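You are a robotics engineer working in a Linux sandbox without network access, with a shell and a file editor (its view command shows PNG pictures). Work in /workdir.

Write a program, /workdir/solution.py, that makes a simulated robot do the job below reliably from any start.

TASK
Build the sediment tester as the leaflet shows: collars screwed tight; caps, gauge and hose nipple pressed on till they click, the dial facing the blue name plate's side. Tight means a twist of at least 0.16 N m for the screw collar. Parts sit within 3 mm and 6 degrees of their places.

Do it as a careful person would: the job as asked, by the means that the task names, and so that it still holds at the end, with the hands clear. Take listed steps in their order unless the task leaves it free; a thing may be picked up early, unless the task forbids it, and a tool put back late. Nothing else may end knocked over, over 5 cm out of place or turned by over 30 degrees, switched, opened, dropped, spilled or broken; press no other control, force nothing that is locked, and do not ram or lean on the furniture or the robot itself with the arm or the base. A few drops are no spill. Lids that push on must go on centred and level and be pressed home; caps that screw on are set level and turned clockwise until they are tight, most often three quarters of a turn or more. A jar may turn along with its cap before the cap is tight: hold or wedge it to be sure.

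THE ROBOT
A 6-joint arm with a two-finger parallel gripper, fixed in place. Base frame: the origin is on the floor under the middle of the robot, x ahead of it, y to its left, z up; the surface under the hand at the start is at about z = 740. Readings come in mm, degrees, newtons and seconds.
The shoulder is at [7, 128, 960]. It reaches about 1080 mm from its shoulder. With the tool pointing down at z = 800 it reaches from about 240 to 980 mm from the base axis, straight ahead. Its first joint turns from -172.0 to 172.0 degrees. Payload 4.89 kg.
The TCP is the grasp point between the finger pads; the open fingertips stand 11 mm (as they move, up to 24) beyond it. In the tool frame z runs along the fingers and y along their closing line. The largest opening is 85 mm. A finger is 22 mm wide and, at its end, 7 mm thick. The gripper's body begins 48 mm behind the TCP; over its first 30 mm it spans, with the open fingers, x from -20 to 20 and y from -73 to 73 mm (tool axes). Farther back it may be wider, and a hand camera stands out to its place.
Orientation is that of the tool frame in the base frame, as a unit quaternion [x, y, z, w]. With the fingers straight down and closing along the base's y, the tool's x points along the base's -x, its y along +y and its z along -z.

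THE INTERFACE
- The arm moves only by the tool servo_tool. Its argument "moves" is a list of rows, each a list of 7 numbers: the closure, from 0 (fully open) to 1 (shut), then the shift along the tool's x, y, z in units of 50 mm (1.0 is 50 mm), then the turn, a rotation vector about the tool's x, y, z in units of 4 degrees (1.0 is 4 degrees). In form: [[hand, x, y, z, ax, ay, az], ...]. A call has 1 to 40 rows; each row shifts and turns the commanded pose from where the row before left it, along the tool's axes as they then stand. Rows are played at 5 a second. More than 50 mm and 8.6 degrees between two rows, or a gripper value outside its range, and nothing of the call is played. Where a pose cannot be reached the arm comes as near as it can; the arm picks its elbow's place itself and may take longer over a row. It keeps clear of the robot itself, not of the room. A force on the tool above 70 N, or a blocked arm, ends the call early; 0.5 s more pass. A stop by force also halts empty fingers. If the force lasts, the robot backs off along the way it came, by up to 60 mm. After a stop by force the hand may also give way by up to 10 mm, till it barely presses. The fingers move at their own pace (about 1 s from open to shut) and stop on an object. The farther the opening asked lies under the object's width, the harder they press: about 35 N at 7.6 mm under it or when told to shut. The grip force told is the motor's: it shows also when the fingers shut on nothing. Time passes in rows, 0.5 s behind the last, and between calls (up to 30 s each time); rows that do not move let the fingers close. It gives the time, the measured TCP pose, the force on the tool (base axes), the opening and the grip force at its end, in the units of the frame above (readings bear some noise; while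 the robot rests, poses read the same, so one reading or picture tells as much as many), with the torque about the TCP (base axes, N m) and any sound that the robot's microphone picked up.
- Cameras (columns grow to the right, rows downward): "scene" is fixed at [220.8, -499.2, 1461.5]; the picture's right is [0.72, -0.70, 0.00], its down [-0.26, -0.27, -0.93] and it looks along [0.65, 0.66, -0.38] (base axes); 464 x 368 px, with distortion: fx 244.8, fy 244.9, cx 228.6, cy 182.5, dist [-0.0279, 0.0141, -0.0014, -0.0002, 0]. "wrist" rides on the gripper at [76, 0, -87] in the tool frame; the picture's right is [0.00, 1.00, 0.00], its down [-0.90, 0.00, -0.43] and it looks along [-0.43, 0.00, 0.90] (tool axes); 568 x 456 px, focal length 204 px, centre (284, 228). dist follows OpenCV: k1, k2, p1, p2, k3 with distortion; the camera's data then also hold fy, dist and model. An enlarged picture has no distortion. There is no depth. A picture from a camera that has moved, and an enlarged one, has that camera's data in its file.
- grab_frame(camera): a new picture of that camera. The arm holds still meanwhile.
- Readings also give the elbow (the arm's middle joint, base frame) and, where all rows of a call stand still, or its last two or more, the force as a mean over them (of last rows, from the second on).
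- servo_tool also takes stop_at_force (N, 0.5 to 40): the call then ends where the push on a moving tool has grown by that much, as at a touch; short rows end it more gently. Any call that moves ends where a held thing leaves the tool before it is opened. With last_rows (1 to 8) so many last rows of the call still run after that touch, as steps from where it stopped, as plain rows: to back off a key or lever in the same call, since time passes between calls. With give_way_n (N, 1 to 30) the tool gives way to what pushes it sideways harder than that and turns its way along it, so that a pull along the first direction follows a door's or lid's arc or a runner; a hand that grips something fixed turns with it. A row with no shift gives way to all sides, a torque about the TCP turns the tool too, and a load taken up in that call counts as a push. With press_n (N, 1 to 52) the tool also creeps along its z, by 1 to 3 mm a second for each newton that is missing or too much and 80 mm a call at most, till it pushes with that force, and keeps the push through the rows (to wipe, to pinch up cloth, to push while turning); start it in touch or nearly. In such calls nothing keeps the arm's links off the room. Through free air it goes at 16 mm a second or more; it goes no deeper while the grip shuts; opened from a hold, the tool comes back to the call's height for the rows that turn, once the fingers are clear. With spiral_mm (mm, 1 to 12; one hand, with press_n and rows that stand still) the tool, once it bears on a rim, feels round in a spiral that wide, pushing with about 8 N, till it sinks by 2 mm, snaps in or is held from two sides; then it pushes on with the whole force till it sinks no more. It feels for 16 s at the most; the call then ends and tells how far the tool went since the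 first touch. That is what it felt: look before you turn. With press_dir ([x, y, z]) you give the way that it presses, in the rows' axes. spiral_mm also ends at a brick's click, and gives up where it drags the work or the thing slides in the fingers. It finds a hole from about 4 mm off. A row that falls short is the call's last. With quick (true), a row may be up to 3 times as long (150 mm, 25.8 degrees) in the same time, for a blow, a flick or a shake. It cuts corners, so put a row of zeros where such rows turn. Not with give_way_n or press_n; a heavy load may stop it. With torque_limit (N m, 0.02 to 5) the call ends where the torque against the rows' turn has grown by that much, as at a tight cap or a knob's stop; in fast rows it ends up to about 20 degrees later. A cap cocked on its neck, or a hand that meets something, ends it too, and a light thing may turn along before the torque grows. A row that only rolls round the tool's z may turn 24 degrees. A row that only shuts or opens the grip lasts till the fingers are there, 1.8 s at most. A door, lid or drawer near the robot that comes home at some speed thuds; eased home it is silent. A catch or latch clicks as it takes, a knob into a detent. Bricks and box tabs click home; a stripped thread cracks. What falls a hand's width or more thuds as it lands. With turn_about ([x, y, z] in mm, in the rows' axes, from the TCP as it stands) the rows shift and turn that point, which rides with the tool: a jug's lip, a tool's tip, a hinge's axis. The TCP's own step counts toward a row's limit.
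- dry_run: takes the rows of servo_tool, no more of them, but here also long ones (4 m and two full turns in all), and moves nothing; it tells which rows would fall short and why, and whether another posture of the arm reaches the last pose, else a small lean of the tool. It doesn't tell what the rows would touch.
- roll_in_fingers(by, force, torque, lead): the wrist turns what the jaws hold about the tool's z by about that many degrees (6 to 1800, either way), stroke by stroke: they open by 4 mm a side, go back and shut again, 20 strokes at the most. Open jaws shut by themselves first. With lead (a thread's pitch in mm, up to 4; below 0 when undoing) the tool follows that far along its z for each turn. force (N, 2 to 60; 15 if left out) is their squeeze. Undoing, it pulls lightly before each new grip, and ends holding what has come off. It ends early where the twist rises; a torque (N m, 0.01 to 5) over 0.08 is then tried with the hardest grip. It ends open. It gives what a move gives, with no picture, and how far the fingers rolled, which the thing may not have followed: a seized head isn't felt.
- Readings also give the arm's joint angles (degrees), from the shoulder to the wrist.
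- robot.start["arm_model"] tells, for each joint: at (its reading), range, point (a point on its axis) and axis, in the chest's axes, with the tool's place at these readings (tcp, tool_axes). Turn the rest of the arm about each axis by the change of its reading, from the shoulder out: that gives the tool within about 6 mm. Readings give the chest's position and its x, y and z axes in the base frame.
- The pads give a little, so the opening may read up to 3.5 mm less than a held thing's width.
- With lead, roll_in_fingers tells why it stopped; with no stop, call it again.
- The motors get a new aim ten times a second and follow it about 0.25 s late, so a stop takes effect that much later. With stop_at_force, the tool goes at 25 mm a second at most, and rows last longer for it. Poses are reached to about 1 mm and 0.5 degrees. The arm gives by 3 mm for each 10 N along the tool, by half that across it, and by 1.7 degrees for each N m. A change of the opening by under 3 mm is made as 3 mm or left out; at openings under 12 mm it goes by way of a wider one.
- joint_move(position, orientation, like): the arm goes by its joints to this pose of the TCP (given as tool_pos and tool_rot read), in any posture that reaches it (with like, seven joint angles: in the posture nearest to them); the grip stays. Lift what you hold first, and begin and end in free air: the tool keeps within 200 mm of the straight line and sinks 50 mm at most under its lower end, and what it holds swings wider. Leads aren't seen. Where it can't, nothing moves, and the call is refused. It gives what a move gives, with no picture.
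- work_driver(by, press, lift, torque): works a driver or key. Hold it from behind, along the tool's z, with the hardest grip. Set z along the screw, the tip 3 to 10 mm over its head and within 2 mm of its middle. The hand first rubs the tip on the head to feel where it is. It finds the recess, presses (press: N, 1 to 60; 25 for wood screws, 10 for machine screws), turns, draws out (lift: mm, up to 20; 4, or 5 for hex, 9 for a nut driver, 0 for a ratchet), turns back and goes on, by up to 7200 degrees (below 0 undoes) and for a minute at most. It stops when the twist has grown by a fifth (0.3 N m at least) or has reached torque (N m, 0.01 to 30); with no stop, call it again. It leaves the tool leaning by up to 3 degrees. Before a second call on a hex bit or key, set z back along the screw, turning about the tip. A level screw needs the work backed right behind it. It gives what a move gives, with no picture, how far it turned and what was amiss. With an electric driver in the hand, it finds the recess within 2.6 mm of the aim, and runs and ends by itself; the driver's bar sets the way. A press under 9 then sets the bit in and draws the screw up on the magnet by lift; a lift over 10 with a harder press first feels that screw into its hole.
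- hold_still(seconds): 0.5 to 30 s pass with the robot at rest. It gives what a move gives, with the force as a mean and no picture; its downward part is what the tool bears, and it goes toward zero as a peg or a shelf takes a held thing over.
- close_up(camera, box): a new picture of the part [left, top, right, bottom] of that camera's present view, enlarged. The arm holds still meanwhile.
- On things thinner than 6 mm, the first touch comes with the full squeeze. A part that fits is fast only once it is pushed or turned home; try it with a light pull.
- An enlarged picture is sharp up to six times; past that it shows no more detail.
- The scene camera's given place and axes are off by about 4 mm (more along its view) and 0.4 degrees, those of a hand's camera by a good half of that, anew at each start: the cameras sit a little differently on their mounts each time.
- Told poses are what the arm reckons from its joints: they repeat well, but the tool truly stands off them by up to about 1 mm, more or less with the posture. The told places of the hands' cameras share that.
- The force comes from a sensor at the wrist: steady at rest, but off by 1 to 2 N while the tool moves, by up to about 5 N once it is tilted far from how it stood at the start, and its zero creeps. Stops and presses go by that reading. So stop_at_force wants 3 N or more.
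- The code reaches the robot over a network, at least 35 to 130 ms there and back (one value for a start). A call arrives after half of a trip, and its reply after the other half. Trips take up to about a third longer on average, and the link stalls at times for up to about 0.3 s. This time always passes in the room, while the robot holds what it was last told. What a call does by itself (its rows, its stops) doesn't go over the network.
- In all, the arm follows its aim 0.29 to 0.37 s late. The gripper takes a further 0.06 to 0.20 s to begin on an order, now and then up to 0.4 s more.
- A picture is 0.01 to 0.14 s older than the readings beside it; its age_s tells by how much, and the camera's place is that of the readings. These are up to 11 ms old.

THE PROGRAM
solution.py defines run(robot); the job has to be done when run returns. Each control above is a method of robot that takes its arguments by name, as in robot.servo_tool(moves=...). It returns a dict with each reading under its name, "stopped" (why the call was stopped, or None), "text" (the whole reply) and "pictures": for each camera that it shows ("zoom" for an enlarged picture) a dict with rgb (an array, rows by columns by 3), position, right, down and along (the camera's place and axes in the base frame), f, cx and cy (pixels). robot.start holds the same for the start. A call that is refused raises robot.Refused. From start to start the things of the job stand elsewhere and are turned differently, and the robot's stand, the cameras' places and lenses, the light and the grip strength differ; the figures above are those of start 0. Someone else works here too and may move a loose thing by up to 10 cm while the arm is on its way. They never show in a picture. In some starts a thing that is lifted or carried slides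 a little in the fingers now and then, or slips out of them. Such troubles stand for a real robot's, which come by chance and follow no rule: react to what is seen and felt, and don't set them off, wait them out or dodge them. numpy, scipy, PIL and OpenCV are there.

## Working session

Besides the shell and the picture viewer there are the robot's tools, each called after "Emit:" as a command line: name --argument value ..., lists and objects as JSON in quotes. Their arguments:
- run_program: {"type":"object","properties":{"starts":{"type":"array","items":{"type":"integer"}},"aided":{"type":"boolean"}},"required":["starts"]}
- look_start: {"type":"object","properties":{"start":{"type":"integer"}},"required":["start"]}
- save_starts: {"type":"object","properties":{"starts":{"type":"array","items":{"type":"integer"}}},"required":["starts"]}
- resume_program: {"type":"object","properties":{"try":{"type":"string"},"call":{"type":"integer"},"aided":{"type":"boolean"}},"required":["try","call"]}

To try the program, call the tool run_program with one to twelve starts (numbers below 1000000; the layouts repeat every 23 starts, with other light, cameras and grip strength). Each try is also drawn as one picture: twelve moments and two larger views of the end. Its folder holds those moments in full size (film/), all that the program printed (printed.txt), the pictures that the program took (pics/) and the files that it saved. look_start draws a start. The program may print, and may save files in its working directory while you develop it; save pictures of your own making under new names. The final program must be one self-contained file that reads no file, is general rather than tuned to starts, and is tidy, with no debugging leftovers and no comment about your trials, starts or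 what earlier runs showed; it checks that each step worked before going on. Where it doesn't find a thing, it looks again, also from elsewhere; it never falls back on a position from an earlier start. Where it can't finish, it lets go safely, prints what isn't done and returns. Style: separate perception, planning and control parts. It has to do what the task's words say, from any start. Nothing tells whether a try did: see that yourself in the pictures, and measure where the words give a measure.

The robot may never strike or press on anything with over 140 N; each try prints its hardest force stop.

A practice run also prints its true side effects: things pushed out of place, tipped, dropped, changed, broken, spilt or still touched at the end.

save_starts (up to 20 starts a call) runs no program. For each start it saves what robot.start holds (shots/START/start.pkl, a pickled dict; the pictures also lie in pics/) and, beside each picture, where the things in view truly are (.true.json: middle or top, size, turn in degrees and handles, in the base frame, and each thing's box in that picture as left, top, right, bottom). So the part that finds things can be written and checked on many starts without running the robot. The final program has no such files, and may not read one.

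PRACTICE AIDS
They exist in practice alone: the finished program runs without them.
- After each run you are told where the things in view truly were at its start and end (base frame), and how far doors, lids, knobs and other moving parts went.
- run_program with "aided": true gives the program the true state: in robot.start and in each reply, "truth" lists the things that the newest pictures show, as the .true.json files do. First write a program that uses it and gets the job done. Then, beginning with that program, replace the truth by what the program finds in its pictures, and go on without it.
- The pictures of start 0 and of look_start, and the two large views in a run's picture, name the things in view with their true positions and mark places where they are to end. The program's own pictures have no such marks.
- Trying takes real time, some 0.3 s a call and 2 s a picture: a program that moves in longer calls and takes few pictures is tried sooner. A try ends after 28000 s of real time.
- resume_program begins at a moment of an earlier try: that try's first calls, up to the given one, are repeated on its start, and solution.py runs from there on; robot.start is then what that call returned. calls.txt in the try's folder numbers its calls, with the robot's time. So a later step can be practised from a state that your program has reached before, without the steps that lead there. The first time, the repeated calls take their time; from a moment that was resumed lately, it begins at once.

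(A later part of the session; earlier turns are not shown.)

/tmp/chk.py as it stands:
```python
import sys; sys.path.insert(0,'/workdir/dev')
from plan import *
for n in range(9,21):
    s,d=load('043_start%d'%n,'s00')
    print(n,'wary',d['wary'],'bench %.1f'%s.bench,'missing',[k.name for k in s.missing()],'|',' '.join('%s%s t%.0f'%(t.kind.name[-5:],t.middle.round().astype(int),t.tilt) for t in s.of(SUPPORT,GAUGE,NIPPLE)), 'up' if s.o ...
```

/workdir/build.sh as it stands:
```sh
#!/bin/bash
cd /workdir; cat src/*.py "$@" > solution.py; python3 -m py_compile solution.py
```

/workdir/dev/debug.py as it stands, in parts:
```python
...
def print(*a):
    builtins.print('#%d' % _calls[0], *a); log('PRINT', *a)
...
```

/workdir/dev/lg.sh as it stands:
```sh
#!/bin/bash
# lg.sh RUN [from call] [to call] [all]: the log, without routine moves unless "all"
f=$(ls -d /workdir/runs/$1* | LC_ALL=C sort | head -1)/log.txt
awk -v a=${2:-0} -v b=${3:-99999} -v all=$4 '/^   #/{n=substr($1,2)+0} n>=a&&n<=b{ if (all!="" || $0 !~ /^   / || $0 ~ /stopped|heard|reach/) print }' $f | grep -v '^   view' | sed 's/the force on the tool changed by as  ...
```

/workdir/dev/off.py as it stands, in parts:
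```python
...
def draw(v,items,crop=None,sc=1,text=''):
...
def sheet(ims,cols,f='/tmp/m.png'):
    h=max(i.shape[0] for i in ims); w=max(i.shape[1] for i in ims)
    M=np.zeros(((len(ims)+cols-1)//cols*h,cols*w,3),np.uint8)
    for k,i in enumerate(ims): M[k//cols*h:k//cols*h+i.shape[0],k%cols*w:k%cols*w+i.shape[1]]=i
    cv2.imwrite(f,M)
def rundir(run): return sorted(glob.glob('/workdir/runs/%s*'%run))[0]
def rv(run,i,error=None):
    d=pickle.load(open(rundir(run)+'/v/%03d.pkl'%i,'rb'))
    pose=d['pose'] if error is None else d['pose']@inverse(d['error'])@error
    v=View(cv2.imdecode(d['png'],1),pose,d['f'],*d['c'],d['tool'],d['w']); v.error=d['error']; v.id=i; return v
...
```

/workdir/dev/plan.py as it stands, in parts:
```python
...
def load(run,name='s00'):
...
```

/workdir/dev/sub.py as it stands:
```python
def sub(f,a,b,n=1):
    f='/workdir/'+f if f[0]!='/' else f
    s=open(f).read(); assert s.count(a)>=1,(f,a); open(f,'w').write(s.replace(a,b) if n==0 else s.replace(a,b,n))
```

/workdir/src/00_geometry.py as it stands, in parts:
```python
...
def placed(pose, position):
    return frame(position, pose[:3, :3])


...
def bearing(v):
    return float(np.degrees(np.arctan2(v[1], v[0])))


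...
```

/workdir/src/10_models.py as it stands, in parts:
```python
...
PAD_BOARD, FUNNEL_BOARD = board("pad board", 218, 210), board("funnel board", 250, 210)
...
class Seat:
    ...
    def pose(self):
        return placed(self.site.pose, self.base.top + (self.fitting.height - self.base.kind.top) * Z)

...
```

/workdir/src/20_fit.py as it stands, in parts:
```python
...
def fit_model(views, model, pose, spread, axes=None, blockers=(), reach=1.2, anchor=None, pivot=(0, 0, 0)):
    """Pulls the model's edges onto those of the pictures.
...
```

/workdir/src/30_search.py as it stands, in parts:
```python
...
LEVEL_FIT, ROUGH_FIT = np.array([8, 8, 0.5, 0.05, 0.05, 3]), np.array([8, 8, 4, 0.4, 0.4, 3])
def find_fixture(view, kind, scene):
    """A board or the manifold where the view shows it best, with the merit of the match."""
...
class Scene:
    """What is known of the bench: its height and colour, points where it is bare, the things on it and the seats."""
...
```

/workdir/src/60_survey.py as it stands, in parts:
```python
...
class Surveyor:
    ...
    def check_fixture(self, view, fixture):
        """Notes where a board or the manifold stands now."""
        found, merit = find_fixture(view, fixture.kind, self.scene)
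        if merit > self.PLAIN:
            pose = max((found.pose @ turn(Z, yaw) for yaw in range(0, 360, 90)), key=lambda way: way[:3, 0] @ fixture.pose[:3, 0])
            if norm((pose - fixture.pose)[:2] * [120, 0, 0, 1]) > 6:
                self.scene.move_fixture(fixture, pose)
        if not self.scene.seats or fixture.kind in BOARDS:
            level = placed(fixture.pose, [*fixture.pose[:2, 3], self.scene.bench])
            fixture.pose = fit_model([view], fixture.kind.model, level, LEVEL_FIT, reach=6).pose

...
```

```bash
cd /workdir && sed -n 135,150p src/30*.py; sed -n 198,212p src/10*.py; sed -n 260,292p src/10*.py; W=170 dev/lg.sh 050_start132 0 40 | head -50; cat dev/off.py | head -60
```

```text
    pose = fixture.pose
    for _ in range(2):
        pose = fit_model([view], fixture.kind.model, pose, np.array([15, 15, 15, 0.4, 0.4, 3]), reach=8).pose
    return frame((fixture.pose[2, 3] - pose[2, 3]) / view.pose[2, 2] * Z)


def find_fixtures(view, scene, least):
    """The missing fixtures that the view shows with at least this merit."""
    found = []
    for thing, merit in sorted((find_fixture(view, kind, scene) for kind in scene.missing(FIXTURES)), key=lambda f: -f[1]):
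        if merit > least and all(norm(thing.pose[:2, 3] - other.pose[:2, 3]) > 120 for other in found):
            found.append(thing)
    return found


def changes(view, before, motion, height):
    def set_down(self, pose):
        """The pose, raised or lowered till the thing's lowest point is at height 0."""
        return shifted(pose, -carry(pose, self.model.skin)[:, 2].min() * Z)


def board(name, length, width):
    top, foot = (rectangle(-length / 2, length / 2, -width / 2, width / 2, z) for z in (BOARD_TOP, 0))
    block = box(length, width, 0, BOARD_TOP)
    return Kind(name, Model([], top + foot, cores=[block]), [block], is_round=False)


# Each part has z along its axis, pointing up once it is fitted. Its origin is the middle
# of the face that it is fitted by, or of the shoulder above its stem.
SUPPORT = Kind(
    "pad support",
    + [Grip((0, 0, 5), X, 14, Z, 5, (6, 4), 3), Grip((0, 0, 20.3), Z, 62.6, Y, 3, (6,), 5)])
PARTS = (SUPPORT, PAD, FUNNEL, COLLAR, CAP, GAUGE, NIPPLE)

BENCH_HEIGHT, BOARD_TOP = 740.0, 20.0
PAD_BOARD, FUNNEL_BOARD = board("pad board", 218, 210), board("funnel board", 250, 210)
PEDESTAL = Kind("pedestal", Model([Solid([(0, -10), (9, -10), (9, 0), (0, 0)])]), [cylinder(9, -10, 0)])
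# The funnel board has two empty holes on the side that faces the robot; they take the gauge's and the nipple's stems.
HOLE = Kind("hole", Model([Solid([(0, -15), (9, -15), (9, 0), (4.6, 0), (4.6, -12), (0, -12)], rings=(3,))]), [])
HOLES = [frame((x, -72.3, BOARD_TOP)) for x in (-50, 40)]

# The manifold has its origin on the bench, x toward the pump port and the name plate on the -y side.
STATIONS = [frame((x, 0, 80)) for x in (0, -90, 90)]
PORTS = {GAUGE: frame((-158, 0, 58)), NIPPLE: frame((158, 0, 58))}
PLATE_TOP = 8.0
BOSS_PROFILE = [(0, -30), (9, -30), (9, -22), (22, -18), (22, -2), (20.5, 0), (7.8, 0), (6.7, -1.05), (6.7, -15), (0, -15)]
PORT_PROFILE = [(0, -15), (9.5, -15), (9.5, 0), (5.5, 0), (4.5, -1.1), (4.5, -12), (0, -12)]
BOSS = Kind("station", Model([Solid(BOSS_PROFILE, rings=(4, 5, 6, 7))]), [])
PORT = Kind("port", Model([Solid(PORT_PROFILE, rings=(2, 3, 4))]), [])
PIPE = cylinder(14, -178, 178, frame((0, 0, 34)) @ turn(Y, 90))
MANIFOLD = Kind(
    "manifold",
    Model([Solid(BOSS_PROFILE, rings=(4, 7), pose=pose) for pose in STATIONS]
          + [Solid(PORT_PROFILE, rings=(2, 4), pose=pose) for pose in PORTS.values()],
          rectangle(-180, 180, -45, 45, PLATE_TOP), cores=[PIPE]),
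    [box(360, 90, 0, PLATE_TOP), PIPE] + [box(14, 36, 0, 36, x) for x in (-135, 135)]
    + [cylinder(22, -40, 0, pose) for pose in STATIONS] + [cylinder(9.5, -20, 0, pose) for pose in PORTS.values()],
    is_round=False)
NAME_PLATE = np.array([(x, y, PLATE_TOP) for x in range(-90, 91, 4) for y in (-39, -35, -31)], float)
BOARDS = (PAD_BOARD, FUNNEL_BOARD)
FIXTURES = (*BOARDS, MANIFOLD)


class Thing:
FIX v1 pad board pad board [894.3 -16.6 750.] tilt 0 dir 44 0.34
FIX v1 funnel board funnel board [917.1 -27.9 750.] tilt 0 dir 134 0.68
FIX v1 manifold manifold [932.1 61. 784.] tilt 0 dir -148 0.15
FIX v2 pad board pad board [941.9 -55.1 750.] tilt 0 dir 134 0.33
FIX v2 funnel board funnel board [914.8 -26.9 750.] tilt 0 dir 134 0.72
FIX v2 manifold manifold [1029.3 -37.8 784.] tilt 0 dir 44 0.33
FIX v3 pad board None 0.00
FIX v3 manifold manifold [712.1 293.9 784.] tilt 0 dir -62 0.74
FIX v4 pad board None 0.00
FIX v4 manifold manifold [712.5 293.7 784.] tilt 0 dir -62 0.74
FIX v5 pad board pad board [433.6 453.9 750.] tilt 0 dir 45 0.61
FIX v6 pad board pad board [433.2 453. 750.] tilt 0 dir 45 0.59
IDENT v8 [380. 505.] 1s
IDENT v9 [426. 356.] 0.87 cotton pad [433.7 357.3 771.2] tilt 0 dir 0 | 0.13 cotton pad [433.9 356.6 761.] tilt 0 dir -0 1s
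CAL 7 [-0.43 0.12 2.12] [-0.43 0.01 0.04] [435.21 360.31 769.61] 0.5992973911612821
FIX v17 manifold manifold [715.7 296.1 783.6] tilt 0 dir -62 0.71
SEARCH v17 [713. 295.] ['upport', 'on pad', 'funnel', 'collar', 'st cap', ' gauge', 'nipple']
IDENT v18 [849. 600.] 1s
IDENT v19 [490. 406.] 3s
IDENT v20 [535. 459.] 1.00 pad support [538.2 462.1 758.2] tilt 0 dir -0 | 0.50 pad support [538.9 461. 771.7] tilt 45 dir -60 3s
IDENT v21 [940. 599.] 0.25 pad support [942.4 586.1 758.6] tilt 90 dir 136 | 0.18 vacuum gauge [945.5 608.2 748.6] tilt 90 dir -179 2s
IDENT v22 [712. 185.] 0.26 pad support [725. 205. 766.4] tilt 94 dir -152 | 0.21 pad support [711.5 211.1 758.6] tilt 89 dir 26 5s
IDENT v23 [1086. 456.] 0.21 hose nipple [1115.5 453.3 748.6] tilt 90 dir 33 | 0.16 vacuum gauge [1091.7 463.2 748.4] tilt 89 dir 175 2s
IDENT v24 [625. 351.] 0.16 hose nipple [648. 350.7 756.4] tilt 90 dir -58 | 0.10 vacuum gauge [649.9 361.6 748.5] tilt 90 dir 107 4s
IDENT v25 [819. 543.] 2s
import sys,glob,pickle,json
G={}
exec(compile(''.join(open(f).read() for f in sorted(glob.glob('/workdir/src/*.py'))),'solution','exec'),G)
globals().update(G)
np.set_printoptions(precision=2,suppress=True,linewidth=150)
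def oldview(n,d='runs/006_start0',dt=(1.5,-.8,3.1)):
    p=pickle.load(open(f'/workdir/{d}/{n}.pkl','rb')); t,R=p['tool']
    return View(p['rgb'],frame(p['position']+R@np.array(dt),np.column_stack([p['right'],p['down'],p['along']])),p['f'],p['cx'],p['cy'],frame(t,R),p['w'])
def draw(v,items,crop=None,sc=1,text=''):
    im=(255*(v.rgb[:,:,::-1]/255.)**.7).astype(np.uint8).copy()
    if sc!=1: im=cv2.resize(im,None,fx=sc,fy=sc,interpolation=cv2.INTER_CUBIC if sc>1 else cv2.INTER_AREA)
    for m,T in items:
        P,_=visible_edges(v,m,T)
        for u in (v.project(carry(T,P))+.5)*sc-.5:
            cv2.circle(im,tuple(np.round(u*8).astype(int)),6,(0,0,255),-1,cv2.LINE_AA,3)
    if text: cv2.putText(im,text,(3,13),0,.45,(0,255,255))
    return im
def sheet(ims,cols,f='/tmp/m.png'):
    h=max(i.shape[0] for i in ims); w=max(i.shape[1] for i in ims)
    M=np.zeros(((len(ims)+cols-1)//cols*h,cols*w,3),np.uint8)
    for k,i in enumerate(ims): M[k//cols*h:k//cols*h+i.shape[0],k%cols*w:k%cols*w+i.shape[1]]=i
    cv2.imwrite(f,M)
def rundir(run): return sorted(glob.glob('/workdir/runs/%s*'%run))[0]
def rv(run,i,error=None):
    d=pickle.load(open(rundir(run)+'/v/%03d.pkl'%i,'rb'))
    pose=d['pose'] if error is None else d['pose']@inverse(d['error'])@error
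    v=View(cv2.imdecode(d['png'],1),pose,d['f'],*d['c'],d['tool'],d['w']); v.error=d['error']; v.id=i; return v
def survey(s):
    out=[]
    for f in sorted(glob.glob(f'/workdir/runs/005_start{s}/pics/*zoom.png')):
        p=json.load(open(f[:-4]+'.json')); told=Camera.told_pose(p)
        mount=frame((76,0,-87),np.column_stack([[0,1,0],[-.9035,0,-.4286],[-.4286,0,.9035]]))
        out.append(View(cv2.imread(f)[:,:,::-1].copy(),told,p['f'],p['cx'],p['cy'],told@inverse(mount),85))
    return out
```

```bash
cd /workdir && W=170 dev/lg.sh 050_start132 40 120 | grep -v IDENT | head -40; ls runs/050_start132; python3 - <<'E'
import json,glob
for f in glob.glob('/workdir/runs/050_start132/*.json')[:3]: print(f)
E
cat dev/chk.py
```

```text
CROSS v22 v26 1 0.12 pad support [725. 205. 766.5] tilt 94 dir -152
CROSS v26 v22 0 
FIX v29 pad board pad board [436.1 456.8 749.6] tilt 0 dir 45 0.60
SEARCH v29 [433. 453.] ['upport', 'on pad', 'funnel', 'collar', 'st cap', ' gauge', 'nipple']
CROSS v30 v43 2 0.60 dust cap [390.6 507.7 765.6] tilt 0 dir -0 | 0.42 dust cap [390.7 507.5 764.8] tilt 180 dir 46
CROSS v38 v44 2 0.78 pad support [450.5 623.6 752.2] tilt 0 dir 0 | 0.35 pad support [449.8 621.1 757.] tilt 0 dir -0
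FIX v45 funnel board funnel board [920.3 -26.1 749.6] tilt 0 dir 134 0.67
SEARCH v45 [910. -25.] ['funnel', 'collar', ' gauge', 'nipple']
CROSS v53 v54 1 0.41 vacuum gauge [797.6 -120.7 748.6] tilt 92 dir -30
CROSS v54 v53 1 0.42 vacuum gauge [797.3 -120.2 748.5] tilt 91 dir -29
SEAT 0 pad support try 1 call 78 18:34:18 cpu 89
PRINT 'stop for development'
PRINT views 54 real 484 cpu 89
calls.txt
film
film.png
log.txt
pics
printed.txt
s00.pkl
solution.py
v
"""chk.py RUNGLOB: compares the surveys of runs with those of the same layouts before"""
import sys,os,re; sys.path.insert(0,'/workdir/dev')
from plan import *
def things(r):
    d=pickle.load(open(r+'/s00.pkl','rb')); return [Thing(K[n],p) for n,p,_ in d['things'] if n!='pedestal'],d
def layout(r): return int(re.search(r'start(\d+)',r)[1])%23
old=[r for r in sorted(glob.glob('/workdir/runs/0[4-9][0-9]_*')) if os.path.exists(r+'/s00.pkl')]
for r in sorted(glob.glob('/workdir/runs/'+sys.argv[1])):
    L=open(r+'/log.txt').read()
    if not os.path.exists(r+'/s00.pkl'): print(r[-12:],'NO SURVEY'); continue
    T,d=things(r); ref=[t for o in old if o!=r and layout(o)==layout(r) for t in things(o)[0]]
    odd=['%s %s t%.0f'%(t.kind.name,t.middle.round(),t.tilt) for t in T if not any(u.kind is t.kind and norm(u.middle-t.middle)<2.5 and abs(u.tilt-t.tilt)<6 for u in ref)]
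    miss=[k.name for k in PARTS if sum(t.kind is k for t in T)<k.count]
    cal=re.findall(r'CAL (\d).*\] (\S+)',L)
    print(r[-12:],'calls',d['calls'],'err',d['error'][:3,3].round(1),'bench %.1f'%d['bench'],[(n,m[:4]) for n,m in cal],'odd',odd,'missing',miss,'wary'*d['wary'])
```

```bash
cd /workdir && cat > /tmp/b.py <<'E'
import sys; sys.path.insert(0,'/workdir/dev')
from plan import *
r='050_start132'
d=pickle.load(open(rundir(r)+'/s00.pkl','rb'))
P=[p for n,p,_ in d['things'] if n=='funnel board'][0]
v=rv(r,45)
sc=Scene(); sc.bench=d['bench']
f,m=find_fixture(v,FUNNEL_BOARD,sc)
print(P[:3,3],bearing(P[:3,0]),f.pose[:3,3],bearing(f.pose[:3,0]),m)
p2=fit_model([v],FUNNEL_BOARD.model,f.pose,LEVEL_FIT,reach=6).pose
print(p2[:3,3])
ims=[draw(v,[(FUNNEL_BOARD.model,q)],sc=1.5)[120:600,150:750] for q in (P,p2)]
sheet(ims,2)
E
python3 /tmp/b.py
```

```text
[914.22 -31.75 739.83] 133.59667707654063 [920.27 -26.15 739.61] 133.6799669976278 0.6713545709403757
[920.21 -26.08 739.71]
```

View /tmp/m.png

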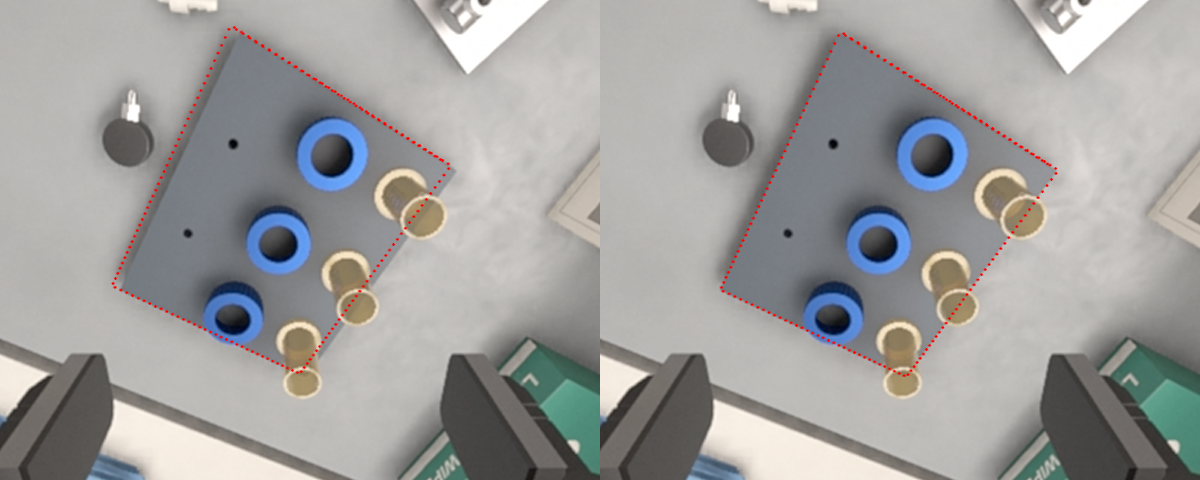

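```bash
cd /workdir && python3 - <<'E'
import sys; sys.path.insert(0,'dev')
from sub import sub
sub('src/60_survey.py','''        found, merit = find_fixture(view, fixture.kind, self.scene)
        if merit > self.PLAIN:
            pose = max(''','''        (found, merit), pose = find_fixture(view, fixture.kind, self.scene), fixture.pose
        if merit > self.PLAIN:
            pose = max(''')
sub('src/60_survey.py','''            level = placed(fixture.pose, [*fixture.pose[:2, 3], self.scene.bench])
''','''            level = placed(pose, [*pose[:2, 3], self.scene.bench])
''')
E
grep -n "def check_fixture" -A 11 src/60*.py; ./build.sh
```

```text
50:    def check_fixture(self, view, fixture):
51-        """Notes where a board or the manifold stands now."""
52-        (found, merit), pose = find_fixture(view, fixture.kind, self.scene), fixture.pose
53-        if merit > self.PLAIN:
54-            pose = max((found.pose @ turn(Z, yaw) for yaw in range(0, 360, 90)), key=lambda way: way[:3, 0] @ fixture.pose[:3, 0])
55-            if norm((pose - fixture.pose)[:2] * [120, 0, 0, 1]) > 6:
56-                self.scene.move_fixture(fixture, pose)
57-        if not self.scene.seats or fixture.kind in BOARDS:
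58-            level = placed(pose, [*pose[:2, 3], self.scene.bench])
59-            fixture.pose = fit_model([view], fixture.kind.model, level, LEVEL_FIT, reach=6).pose
60-
61-    def next_spot(self, view, hue, tried, changed=False):
```

Emit:
run_program --starts '[149,150,151,152,153,154,155,156,157,158,159,160]'

```text
start 149: the program ran to its end; ended at 1204 s after 600 calls; force stops 0; side effects: none; picture: runs/051_start149/film.png
truly, at the start (base frame, mm): tester manifold middle [661.0, 226.0, 780.0], turned 14.0 degrees; pad support middle [441.0, 637.0, 752.0], turned 20.0 degrees; cotton pad middle [338.0, 497.0, 771.0], turned -58.0 degrees; filter funnel middle [917.0, 87.0, 797.0], turned -41.0 degrees; pad support middle [496.0, 516.0, 758.0], turned -58.0 degrees; cotton pad middle [374.0, 439.0, 771.0], turned -58.0 degrees; filter funnel middle [982.0, 32.0, 797.0], turned -41.0 degrees; pad support middle [532.0, 458.0, 758.0], turned -58.0 degrees; cotton pad middle [410.0, 382.0, 771.0], turned -58.0 degrees; filter funnel middle [1046.0, -24.0, 797.0], turned -41.0 degrees; screw collar middle [870.0, 33.0, 774.0], turned -41.0 degrees; dust cap middle [399.0, 535.0, 766.0], turned -58.0 degrees; screw collar middle [934.0, -23.0, 774.0], turned -41.0 degrees; dust cap middle [435.0, 477.0, 766.0], turned -58.0 degrees; screw collar middle [999.0, -78.0, 774.0], turned -41.0 degrees; dust cap middle [471.0, 420.0, 766.0], turned -58.0 degrees
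truly, at the end (base frame, mm): tester manifold middle [661.0, 226.0, 780.0], turned 14.0 degrees; filter funnel middle [661.0, 227.0, 863.0], turned -27.0 degrees; filter funnel middle [575.0, 204.0, 863.0], turned 93.0 degrees; filter funnel middle [749.0, 249.0, 863.0], turned 108.0 degrees; screw collar middle [661.0, 226.0, 826.0], turned -8.0 degrees; dust cap middle [749.0, 249.0, 899.0], turned -104.0 degrees; screw collar middle [574.0, 204.0, 826.0], turned -9.0 degrees; dust cap middle [575.0, 204.0, 899.0], turned -89.0 degrees; screw collar middle [748.0, 248.0, 826.0], turned 142.0 degrees; dust cap middle [661.0, 227.0, 899.0], turned -73.0 degrees; vacuum gauge middle [508.0, 188.0, 818.0], turned 14.0 degrees; hose nipple middle [814.0, 265.0, 810.0], turned -63.0 degrees; leaflet middle [857.0, 481.0, 873.0], turned -50.0 degrees
The tester is built.

start 150: the program ran to its end; ended at 1282 s after 676 calls; force stops 0; side effects: none; picture: runs/051_start150/film.png
truly, at the start (base frame, mm): tester manifold middle [735.0, 436.0, 780.0], turned -69.0 degrees; pad support middle [485.0, 744.0, 758.0], turned -67.0 degrees; cotton pad middle [352.0, 689.0, 771.0], turned -67.0 degrees; filter funnel middle [924.0, 286.0, 797.0], turned -41.0 degrees; pad support middle [511.0, 682.0, 758.0], turned -67.0 degrees; cotton pad middle [378.0, 626.0, 771.0], turned -67.0 degrees; filter funnel middle [988.0, 230.0, 797.0], turned -41.0 degrees; pad support middle [537.0, 619.0, 758.0], turned -67.0 degrees; cotton pad middle [405.0, 563.0, 771.0], turned -67.0 degrees; filter funnel middle [1052.0, 174.0, 797.0], turned -41.0 degrees; screw collar middle [877.0, 232.0, 774.0], turned -41.0 degrees; dust cap middle [419.0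, 716.0, 766.0], turned -67.0 degrees; screw collar middle [941.0, 176.0, 774.0], turned -41.0 degrees; dust cap middle [445.0, 654.0, 766.0], turned -67.0 degrees; screw collar middle [1004.0, 120.0, 774.0], turned -41.0 degrees; dust cap middle [471.0, 591.0, 766.0], turned -67.0 degrees
truly, at the end (base frame, mm): tester manifold middle [735.0, 436.0, 780.0], turned -69.0 degrees; filter funnel middle [735.0, 437.0, 863.0], turned 142.0 degrees; filter funnel middle [704.0, 521.0, 863.0], turned -93.0 degrees; filter funnel middle [768.0, 353.0, 863.0], turned -36.0 degrees; screw collar middle [735.0, 436.0, 825.0], turned -115.0 degrees; dust cap middle [768.0, 353.0, 899.0], turned -91.0 degrees; screw collar middle [703.0, 520.0, 825.0], turned -28.0 degrees; dust cap middle [704.0, 521.0, 899.0], turned -91.0 degrees; screw collar middle [768.0, 352.0, 825.0], turned 68.0 degrees; dust cap middle [735.0, 437.0, 899.0], turned -91.0 degrees; vacuum gauge middle [679.0, 584.0, 818.0], turned -69.0 degrees; hose nipple middle [792.0, 289.0, 810.0], turned -113.0 degrees; leaflet middle [884.0, 633.0, 873.0], turned -42.0 degrees
The tester is built.

start 151: the program ran to its end; ended at 1480 s after 735 calls; force stops 0; side effects: none; picture: runs/051_start151/film.png
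truly, at the start (base frame, mm): tester manifold middle [657.0, 374.0, 780.0], turned -50.0 degrees; pad support middle [391.0, 790.0, 752.0], turned -66.0 degrees; cotton pad middle [330.0, 605.0, 771.0], turned -45.0 degrees; filter funnel middle [956.0, 220.0, 797.0], turned -57.0 degrees; pad support middle [480.0, 659.0, 758.0], turned -45.0 degrees; cotton pad middle [378.0, 557.0, 771.0], turned -45.0 degrees; filter funnel middle [1003.0, 149.0, 797.0], turned -57.0 degrees; pad support middle [528.0, 610.0, 758.0], turned -45.0 degrees; cotton pad middle [426.0, 509.0, 771.0], turned -45.0 degrees; filter funnel middle [1049.0, 78.0, 797.0], turned -57.0 degrees; screw collar middle [896.0, 181.0, 774.0], turned -57.0 degrees; dust cap middle [381.0, 656.0, 766.0], turned -45.0 degrees; screw collar middle [942.0, 110.0, 774.0], turned -57.0 degrees; dust cap middle [429.0, 608.0, 766.0], turned -45.0 degrees; screw collar middle [989.0, 39.0, 774.0], turned -57.0 degrees; dust cap middle [477.0, 560.0, 766.0], turned -45.0 degrees
truly, at the end (base frame, mm): tester manifold middle [657.0, 374.0, 780.0], turned -50.0 degrees; filter funnel middle [657.0, 375.0, 863.0], turned 102.0 degrees; filter funnel middle [600.0, 444.0, 863.0], turned 83.0 degrees; filter funnel middle [714.0, 306.0, 863.0], turned -89.0 degrees; screw collar middle [657.0, 374.0, 826.0], turned -47.0 degrees; dust cap middle [714.0, 306.0, 900.0], turned -95.0 degrees; screw collar middle [599.0, 444.0, 826.0], turned -20.0 degrees; dust cap middle [600.0, 444.0, 899.0], turned -81.0 degrees; screw collar middle [714.0, 305.0, 826.0], turned 68.0 degrees; dust cap middle [657.0, 375.0, 899.0], turned -81.0 degrees; vacuum gauge middle [556.0, 496.0, 818.0], turned -50.0 degrees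; leaflet middle [818.0, 586.0, 873.0], turned -57.0 degrees
filter funnel: it does not go down into its place
screw collar: it does not sit in its place
vacuum gauge: it is no longer where it was
The tester is built.

start 152: the program ran to its end; ended at 1180 s after 594 calls; force stops 0; side effects: none; picture: runs/051_start152/film.png
truly, at the start (base frame, mm): tester manifold middle [554.0, 352.0, 780.0], turned 150.0 degrees; cotton pad middle [204.0, 584.0, 771.0], turned -51.0 degrees; filter funnel middle [793.0, 211.0, 797.0], turned -44.0 degrees; pad support middle [405.0, 652.0, 752.0], turned -71.0 degrees; cotton pad middle [246.0, 531.0, 771.0], turned -51.0 degrees; filter funnel middle [854.0, 152.0, 797.0], turned -44.0 degrees; pad support middle [401.0, 569.0, 758.0], turned -51.0 degrees; cotton pad middle [289.0, 478.0, 771.0], turned -51.0 degrees; filter funnel middle [915.0, 93.0, 797.0], turned -44.0 degrees; screw collar middle [743.0, 160.0, 774.0], turned -44.0 degrees; dust cap middle [260.0, 629.0, 766.0], turned -51.0 degrees; screw collar middle [804.0, 100.0, 774.0], turned -44.0 degrees; dust cap middle [302.0, 576.0, 766.0], turned -51.0 degrees; screw collar middle [865.0, 41.0, 774.0], turned -44.0 degrees; dust cap middle [345.0, 523.0, 766.0], turned -51.0 degrees; vacuum gauge middle [630.0, 39.0, 749.0], turned -154.0 degrees
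truly, at the end (base frame, mm): tester manifold middle [555.0, 352.0, 780.0], turned 150.0 degrees; filter funnel middle [556.0, 353.0, 863.0], turned -30.0 degrees; filter funnel middle [633.0, 308.0, 863.0], turned -29.0 degrees; filter funnel middle [477.0, 398.0, 863.0], turned 0.0 degrees; screw collar middle [555.0, 352.0, 826.0], turned -29.0 degrees; dust cap middle [477.0, 398.0, 899.0], turned -96.0 degrees; screw collar middle [632.0, 307.0, 826.0], turned -27.0 degrees; dust cap middle [633.0, 308.0, 899.0], turned -96.0 degrees; screw collar middle [477.0, 397.0, 826.0], turned -19.0 degrees; dust cap middle [556.0, 353.0, 899.0], turned -81.0 degrees; vacuum gauge middle [691.0, 273.0, 818.0], turned 150.0 degrees; hose nipple middle [418.0, 431.0, 810.0], turned -151.0 degrees; leaflet middle [704.0, 597.0, 873.0], turned -42.0 degrees
The tester is built.

start 153: the program ran to its end; ended at 1284 s after 633 calls; force stops 0; side effects: none; picture: runs/051_start153/film.png
truly, at the start (base frame, mm): tester manifold middle [734.0, 234.0, 780.0], turned 82.0 degrees; pad support middle [442.0, 610.0, 752.0], turned 131.0 degrees; cotton pad middle [410.0, 446.0, 771.0], turned -59.0 degrees; filter funnel middle [947.0, 56.0, 797.0], turned -43.0 degrees; pad support middle [569.0, 462.0, 758.0], turned -59.0 degrees; cotton pad middle [445.0, 387.0, 771.0], turned -59.0 degrees; filter funnel middle [1010.0, -2.0, 797.0], turned -43.0 degrees; pad support middle [604.0, 403.0, 758.0], turned -59.0 degrees; cotton pad middle [480.0, 329.0, 771.0], turned -59.0 degrees; filter funnel middle [1072.0, -60.0, 797.0], turned -43.0 degrees; screw collar middle [899.0, 3.0, 774.0], turned -43.0 degrees; dust cap middle [472.0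, 483.0, 766.0], turned -59.0 degrees; screw collar middle [961.0, -55.0, 774.0], turned -43.0 degrees; dust cap middle [507.0, 425.0, 766.0], turned -59.0 degrees; screw collar middle [1023.0, -112.0, 774.0], turned -43.0 degrees; dust cap middle [542.0, 366.0, 766.0], turned -59.0 degrees
truly, at the end (base frame, mm): tester manifold middle [734.0, 234.0, 780.0], turned 82.0 degrees; filter funnel middle [733.0, 234.0, 863.0], turned 60.0 degrees; filter funnel middle [720.0, 145.0, 863.0], turned 59.0 degrees; filter funnel middle [747.0, 323.0, 863.0], turned 83.0 degrees; screw collar middle [734.0, 234.0, 826.0], turned 4.0 degrees; dust cap middle [747.0, 323.0, 899.0], turned -97.0 degrees; screw collar middle [721.0, 145.0, 826.0], turned 96.0 degrees; dust cap middle [720.0, 145.0, 899.0], turned -82.0 degrees; screw collar middle [747.0, 323.0, 826.0], turned -172.0 degrees; dust cap middle [733.0, 234.0, 899.0], turned -67.0 degrees; vacuum gauge middle [711.0, 77.0, 818.0], turned 82.0 degrees; hose nipple middle [757.0, 390.0, 810.0], turned -59.0 degrees; leaflet middle [959.0, 444.0, 873.0], turned -51.0 degrees; pad board middle [507.0, 425.0, 755.0], turned -59.0 degrees
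screw collar: it does not sit in its place
The tester is built.

start 154: the program ran to its end; ended at 1772 s after 791 calls; force stops 0; side effects: none; picture: runs/051_start154/film.png
truly, at the start (base frame, mm): tester manifold middle [667.0, 291.0, 780.0], turned -97.0 degrees; pad support middle [477.0, 669.0, 752.0], turned 132.0 degrees; cotton pad middle [324.0, 553.0, 771.0], turned -63.0 degrees; filter funnel middle [889.0, 182.0, 797.0], turned -45.0 degrees; pad support middle [483.0, 557.0, 758.0], turned -63.0 degrees; cotton pad middle [354.0, 492.0, 771.0], turned -63.0 degrees; filter funnel middle [949.0, 122.0, 797.0], turned -45.0 degrees; pad support middle [563.0, 525.0, 752.0], turned -141.0 degrees; cotton pad middle [385.0, 432.0, 771.0], turned -63.0 degrees; filter funnel middle [1009.0, 62.0, 797.0], turned -45.0 degrees; screw collar middle [838.0, 131.0, 774.0], turned -45.0 degrees; dust cap middle [388.0, 585.0, 766.0], turned -63.0 degrees; screw collar middle [898.0, 71.0, 774.0], turned -45.0 degrees; dust cap middle [418.0, 525.0, 766.0], turned -63.0 degrees; screw collar middle [958.0, 11.0, 774.0], turned -45.0 degrees; dust cap middle [449.0, 464.0, 766.0], turned -63.0 degrees
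truly, at the end (base frame, mm): tester manifold middle [667.0, 291.0, 780.0], turned -97.0 degrees; filter funnel middle [667.0, 291.0, 863.0], turned -36.0 degrees; filter funnel middle [678.0, 380.0, 863.0], turned 79.0 degrees; filter funnel middle [657.0, 201.0, 863.0], turned 128.0 degrees; screw collar middle [667.0, 291.0, 826.0], turned -22.0 degrees; dust cap middle [657.0, 201.0, 899.0], turned -22.0 degrees; screw collar middle [678.0, 380.0, 826.0], turned -15.0 degrees; dust cap middle [678.0, 380.0, 899.0], turned -84.0 degrees; screw collar middle [657.0, 201.0, 826.0], turned 89.0 degrees; dust cap middle [667.0, 291.0, 899.0], turned -83.0 degrees; vacuum gauge middle [686.0, 448.0, 818.0], turned -97.0 degrees; hose nipple middle [648.0, 134.0, 810.0], turned -134.0 degrees; leaflet middle [797.0, 589.0, 873.0], turned -46.0 degrees
dust cap: it is not in the fingers
vacuum gauge: it is not in the fingers
vacuum gauge: it is no longer where it was
vacuum gauge: it is no longer where it was
The tester is built.

start 155: the program ran to its end; ended at 1228 s after 580 calls; force stops 0; side effects: none; picture: runs/051_start155/film.png
truly, at the start (base frame, mm): tester manifold middle [715.0, 296.0, 780.0], turned -62.0 degrees; pad support middle [450.0, 624.0, 752.0], turned -172.0 degrees; cotton pad middle [339.0, 457.0, 771.0], turned -45.0 degrees; filter funnel middle [914.0, 85.0, 797.0], turned -46.0 degrees; pad support middle [489.0, 511.0, 758.0], turned -45.0 degrees; cotton pad middle [387.0, 409.0, 771.0], turned -45.0 degrees; filter funnel middle [972.0, 24.0, 797.0], turned -46.0 degrees; pad support middle [537.0, 462.0, 758.0], turned -45.0 degrees; cotton pad middle [436.0, 361.0, 771.0], turned -45.0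 degrees; filter funnel middle [1031.0, -38.0, 797.0], turned -46.0 degrees; screw collar middle [861.0, 36.0, 774.0], turned -46.0 degrees; dust cap middle [390.0, 508.0, 766.0], turned -45.0 degrees; screw collar middle [920.0, -26.0, 774.0], turned -46.0 degrees; dust cap middle [438.0, 460.0, 766.0], turned -45.0 degrees; screw collar middle [979.0, -87.0, 774.0], turned -46.0 degrees; dust cap middle [486.0, 412.0, 766.0], turned -45.0 degrees
truly, at the end (base frame, mm): tester manifold middle [715.0, 296.0, 780.0], turned -62.0 degrees; filter funnel middle [716.0, 296.0, 863.0], turned -153.0 degrees; filter funnel middle [673.0, 376.0, 863.0], turned 149.0 degrees; filter funnel middle [758.0, 217.0, 863.0], turned 82.0 degrees; screw collar middle [715.0, 296.0, 825.0], turned -105.0 degrees; dust cap middle [758.0, 217.0, 900.0], turned -77.0 degrees; screw collar middle [673.0, 376.0, 826.0], turned -1.0 degrees; dust cap middle [673.0, 376.0, 899.0], turned -62.0 degrees; screw collar middle [757.0, 216.0, 826.0], turned 158.0 degrees; dust cap middle [716.0, 296.0, 899.0], turned -62.0 degrees; vacuum gauge middle [641.0, 436.0, 818.0], turned -62.0 degrees; hose nipple middle [789.0, 156.0, 810.0], turned -149.0 degrees; leaflet middle [899.0, 432.0, 873.0], turned -45.0 degrees
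vacuum gauge: it is no longer where it was
The tester is built.

start 156: the program ran to its end; ended at 1347 s after 674 calls; force stops 0; side effects: none; picture: runs/051_start156/film.png
truly, at the start (base frame, mm): tester manifold middle [698.0, 331.0, 780.0], turned -52.0 degrees; pad support middle [355.0, 657.0, 752.0], turned -86.0 degrees; filter funnel middle [877.0, 87.0, 797.0], turned -59.0 degrees; pad support middle [441.0, 522.0, 758.0], turned -47.0 degrees; cotton pad middle [337.0, 423.0, 771.0], turned -47.0 degrees; filter funnel middle [921.0, 14.0, 797.0], turned -59.0 degrees; pad support middle [526.0, 517.0, 752.0], turned -32.0 degrees; cotton pad middle [384.0, 374.0, 771.0], turned -47.0 degrees; filter funnel middle [965.0, -59.0, 797.0], turned -59.0 degrees; screw collar middle [815.0, 49.0, 774.0], turned -59.0 degrees; dust cap middle [342.0, 522.0, 766.0], turned -47.0 degrees; screw collar middle [859.0, -23.0, 774.0], turned -59.0 degrees; dust cap middle [389.0, 473.0, 766.0], turned -47.0 degrees; screw collar middle [903.0, -96.0, 774.0], turned -59.0 degrees; dust cap middle [436.0, 424.0, 766.0], turned -47.0 degrees; vacuum gauge middle [689.0, 100.0, 749.0], turned 116.0 degrees
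truly, at the end (base frame, mm): tester manifold middle [698.0, 331.0, 780.0], turned -52.0 degrees; filter funnel middle [699.0, 332.0, 863.0], turned -151.0 degrees; filter funnel middle [644.0, 402.0, 863.0], turned 158.0 degrees; filter funnel middle [754.0, 260.0, 863.0], turned -63.0 degrees; screw collar middle [698.0, 331.0, 825.0], turned -111.0 degrees; dust cap middle [754.0, 260.0, 899.0], turned -98.0 degrees; screw collar middle [643.0, 403.0, 825.0], turned -124.0 degrees; dust cap middle [644.0, 402.0, 899.0], turned -69.0 degrees; screw collar middle [753.0, 260.0, 825.0], turned -108.0 degrees; dust cap middle [699.0, 332.0, 899.0], turned -62.0 degrees; vacuum gauge middle [602.0, 456.0, 818.0], turned -52.0 degrees; leaflet middle [843.0, 495.0, 873.0], turned -46.0 degrees
screw collar: it is not in the fingers
dust cap: the fingers do not close on it
vacuum gauge: it is no longer where it was
The tester is built.

start 157: the program ran to its end; ended at 1205 s after 604 calls; force stops 0; side effects: none; picture: runs/051_start157/film.png
truly, at the start (base frame, mm): tester manifold middle [630.0, 312.0, 780.0], turned -90.0 degrees; pad support middle [274.0, 664.0, 752.0], turned -136.0 degrees; filter funnel middle [837.0, 167.0, 797.0], turned -47.0 degrees; pad support middle [397.0, 541.0, 758.0], turned -47.0 degrees; filter funnel middle [895.0, 105.0, 797.0], turned -47.0 degrees; pad support middle [443.0, 491.0, 758.0], turned -47.0 degrees; cotton pad middle [338.0, 394.0, 771.0], turned -47.0 degrees; filter funnel middle [953.0, 43.0, 797.0], turned -47.0 degrees; screw collar middle [784.0, 118.0, 774.0], turned -47.0 degrees; dust cap middle [298.0, 542.0, 766.0], turned -47.0 degrees; screw collar middle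 [842.0, 56.0, 774.0], turned -47.0 degrees; dust cap middle [344.0, 492.0, 766.0], turned -47.0 degrees; screw collar middle [900.0, -6.0, 774.0], turned -47.0 degrees; dust cap middle [390.0, 442.0, 766.0], turned -47.0 degrees; vacuum gauge middle [778.0, -60.0, 749.0], turned -137.0 degrees; hose nipple middle [638.0, 16.0, 749.0], turned 105.0 degrees
truly, at the end (base frame, mm): tester manifold middle [630.0, 312.0, 780.0], turned -90.0 degrees; filter funnel middle [630.0, 312.0, 863.0], turned -32.0 degrees; filter funnel middle [631.0, 402.0, 863.0], turned -163.0 degrees; filter funnel middle [631.0, 222.0, 863.0], turned 60.0 degrees; screw collar middle [630.0, 312.0, 826.0], turned -15.0 degrees; dust cap middle [631.0, 222.0, 899.0], turned -78.0 degrees; screw collar middle [630.0, 402.0, 825.0], turned -93.0 degrees; dust cap middle [631.0, 402.0, 899.0], turned -62.0 degrees; screw collar middle [630.0, 222.0, 825.0], turned -106.0 degrees; dust cap middle [630.0, 312.0, 899.0], turned -77.0 degrees; vacuum gauge middle [630.0, 470.0, 818.0], turned -90.0 degrees; hose nipple middle [630.0, 154.0, 810.0], turned 135.0 degrees; leaflet middle [811.0, 524.0, 873.0], turned -43.0 degrees
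The tester is built.

start 158: the program ran to its end; ended at 1143 s after 567 calls; force stops 0; side effects: none; picture: runs/051_start158/film.png
truly, at the start (base frame, mm): tester manifold middle [605.0, 303.0, 780.0], turned 104.0 degrees; pad support middle [295.0, 679.0, 752.0], turned 16.0 degrees; cotton pad middle [269.0, 527.0, 771.0], turned -45.0 degrees; filter funnel middle [857.0, 160.0, 797.0], turned -53.0 degrees; pad support middle [419.0, 581.0, 758.0], turned -45.0 degrees; cotton pad middle [317.0, 479.0, 771.0], turned -45.0 degrees; filter funnel middle [908.0, 93.0, 797.0], turned -53.0 degrees; pad support middle [524.0, 507.0, 752.0], turned -39.0 degrees; cotton pad middle [365.0, 431.0, 771.0], turned -45.0 degrees; filter funnel middle [960.0, 25.0, 797.0], turned -53.0 degrees; screw collar middle [799.0, 116.0, 774.0], turned -53.0 degrees; dust cap middle [320.0, 578.0, 766.0], turned -45.0 degrees; screw collar middle [851.0, 49.0, 774.0], turned -53.0 degrees; dust cap middle [368.0, 530.0, 766.0], turned -45.0 degrees; screw collar middle [903.0, -19.0, 774.0], turned -53.0 degrees; dust cap middle [416.0, 482.0, 766.0], turned -45.0 degrees
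truly, at the end (base frame, mm): tester manifold middle [605.0, 303.0, 780.0], turned 104.0 degrees; filter funnel middle [605.0, 304.0, 863.0], turned -94.0 degrees; filter funnel middle [628.0, 216.0, 863.0], turned -39.0 degrees; filter funnel middle [584.0, 391.0, 863.0], turned 144.0 degrees; screw collar middle [605.0, 303.0, 826.0], turned -38.0 degrees; dust cap middle [584.0, 391.0, 899.0], turned -91.0 degrees; screw collar middle [627.0, 215.0, 826.0], turned -31.0 degrees; dust cap middle [628.0, 216.0, 899.0], turned -106.0 degrees; screw collar middle [584.0, 390.0, 826.0], turned -6.0 degrees; dust cap middle [605.0, 304.0, 899.0], turned -76.0 degrees; vacuum gauge middle [643.0, 149.0, 818.0], turned 104.0 degrees; leaflet middle [769.0, 555.0, 873.0], turned -43.0 degrees; pad board middle [368.0, 530.0, 755.0], turned -45.0 degrees
cotton pad: it is not in the fingers
The tester is built.

start 159: the program ran to its end; ended at 1442 s after 688 calls; force stops 0; side effects: none; picture: runs/051_start159/film.png
truly, at the start (base frame, mm): tester manifold middle [641.0, 427.0, 780.0], turned -38.0 degrees; filter funnel middle [818.0, 252.0, 797.0], turned -45.0 degrees; filter funnel middle [878.0, 192.0, 797.0], turned -45.0 degrees; filter funnel middle [938.0, 132.0, 797.0], turned -45.0 degrees; screw collar middle [767.0, 202.0, 774.0], turned -45.0 degrees; dust cap middle [320.0, 649.0, 766.0], turned -45.0 degrees; screw collar middle [827.0, 141.0, 774.0], turned -45.0 degrees; dust cap middle [368.0, 601.0, 766.0], turned -45.0 degrees; screw collar middle [887.0, 81.0, 774.0], turned -45.0 degrees; dust cap middle [416.0, 553.0, 766.0], turned -45.0 degrees; vacuum gauge middle [645.0, 196.0, 749.0], turned 128.0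 degrees; hose nipple middle [657.0, 132.0, 749.0], turned 160.0 degrees; funnel board middle [827.0, 141.0, 750.0], turned -45.0 degrees
truly, at the end (base frame, mm): tester manifold middle [641.0, 427.0, 780.0], turned -38.0 degrees; filter funnel middle [642.0, 426.0, 863.0], turned -38.0 degrees; filter funnel middle [571.0, 483.0, 863.0], turned -7.0 degrees; filter funnel middle [713.0, 372.0, 863.0], turned 88.0 degrees; screw collar middle [641.0, 427.0, 826.0], turned -38.0 degrees; dust cap middle [713.0, 372.0, 900.0], turned -83.0 degrees; screw collar middle [712.0, 371.0, 826.0], turned 79.0 degrees; dust cap middle [571.0, 483.0, 899.0], turned -68.0 degrees; screw collar middle [570.0, 482.0, 826.0], turned -23.0 degrees; dust cap middle [642.0, 426.0, 899.0], turned -83.0 degrees; vacuum gauge middle [517.0, 524.0, 818.0], turned -37.0 degrees; hose nipple middle [766.0, 330.0, 810.0], turned -3.0 degrees; leaflet middle [778.0, 626.0, 873.0], turned -54.0 degrees
cotton pad: it is not in the fingers
cotton pad: it is not in the fingers
screw collar: it is not in the fingers
screw collar: it is not in the fingers
vacuum gauge: it is no longer where it was
vacuum gauge: it is no longer where it was
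The tester is built.

start 160: the program ran to its end; ended at 1337 s after 662 calls; force stops 0; side effects: none; picture: runs/051_start160/film.png
truly, at the start (base frame, mm): tester manifold middle [696.0, 260.0, 780.0], turned -52.0 degrees; pad support middle [401.0, 576.0, 752.0], turned 7.0 degrees; cotton pad middle [344.0, 446.0, 771.0], turned -46.0 degrees; filter funnel middle [889.0, 111.0, 797.0], turned -45.0 degrees; pad support middle [534.0, 531.0, 752.0], turned -29.0 degrees; cotton pad middle [392.0, 397.0, 771.0], turned -46.0 degrees; filter funnel middle [949.0, 51.0, 797.0], turned -45.0 degrees; pad support middle [543.0, 448.0, 758.0], turned -46.0 degrees; cotton pad middle [439.0, 348.0, 771.0], turned -46.0 degrees; filter funnel middle [1009.0, -9.0, 797.0], turned -45.0 degrees; screw collar middle [838.0, 60.0, 774.0], turned -45.0 degrees; dust cap middle [396.0, 496.0, 766.0], turned -46.0 degrees; screw collar middle [898.0, 0.0, 774.0], turned -45.0 degrees; dust cap middle [443.0, 447.0, 766.0], turned -46.0 degrees; screw collar middle [958.0, -60.0, 774.0], turned -45.0 degrees; dust cap middle [491.0, 398.0, 766.0], turned -46.0 degrees
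truly, at the end (base frame, mm): tester manifold middle [696.0, 260.0, 780.0], turned -52.0 degrees; filter funnel middle [695.0, 260.0, 863.0], turned -38.0 degrees; filter funnel middle [641.0, 332.0, 863.0], turned 80.0 degrees; filter funnel middle [751.0, 189.0, 863.0], turned 128.0 degrees; screw collar middle [696.0, 260.0, 826.0], turned -37.0 degrees; dust cap middle [751.0, 189.0, 899.0], turned -83.0 degrees; screw collar middle [640.0, 331.0, 826.0], turned -22.0 degrees; dust cap middle [641.0, 332.0, 899.0], turned -52.0 degrees; screw collar middle [751.0, 189.0, 826.0], turned 54.0 degrees; dust cap middle [695.0, 260.0, 900.0], turned -68.0 degrees; vacuum gauge middle [598.0, 385.0, 818.0], turned -52.0 degrees; leaflet middle [845.0, 414.0, 873.0], turned -36.0 degrees; funnel board middle [899.0, 0.0, 750.0], turned -45.0 degrees
vacuum gauge: a move ended early (stopped in row 5: the force on the tool changed by as much as was asked; the commanded pose now lies on the row's line, as far along as the tool got)
The tester is built.
```

```bash
cd /workdir; cp solution.py dev/clean_051.py; ls runs/051_start151 runs/051_start151/film; ls runs/051_start151/pics | tail -8; python3 -c "
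from PIL import Image
print(Image.open('runs/051_start151/film.png').size)"
```

```text
runs/051_start151:
calls.txt
film
film.png
pics
printed.txt
solution.py

runs/051_start151/film:
00_0s.png
01_44s.png
02_99s.png
03_153s.png
04_246s.png
05_346s.png
06_534s.png
07_738s.png
08_915s.png
09_1069s.png
10_1320s.png
11_1480s.png
789_zoom.json
789_zoom.png
791_zoom.json
791_zoom.png
793_zoom.json
793_zoom.png
795_zoom.json
795_zoom.png
(1280, 1000)
```

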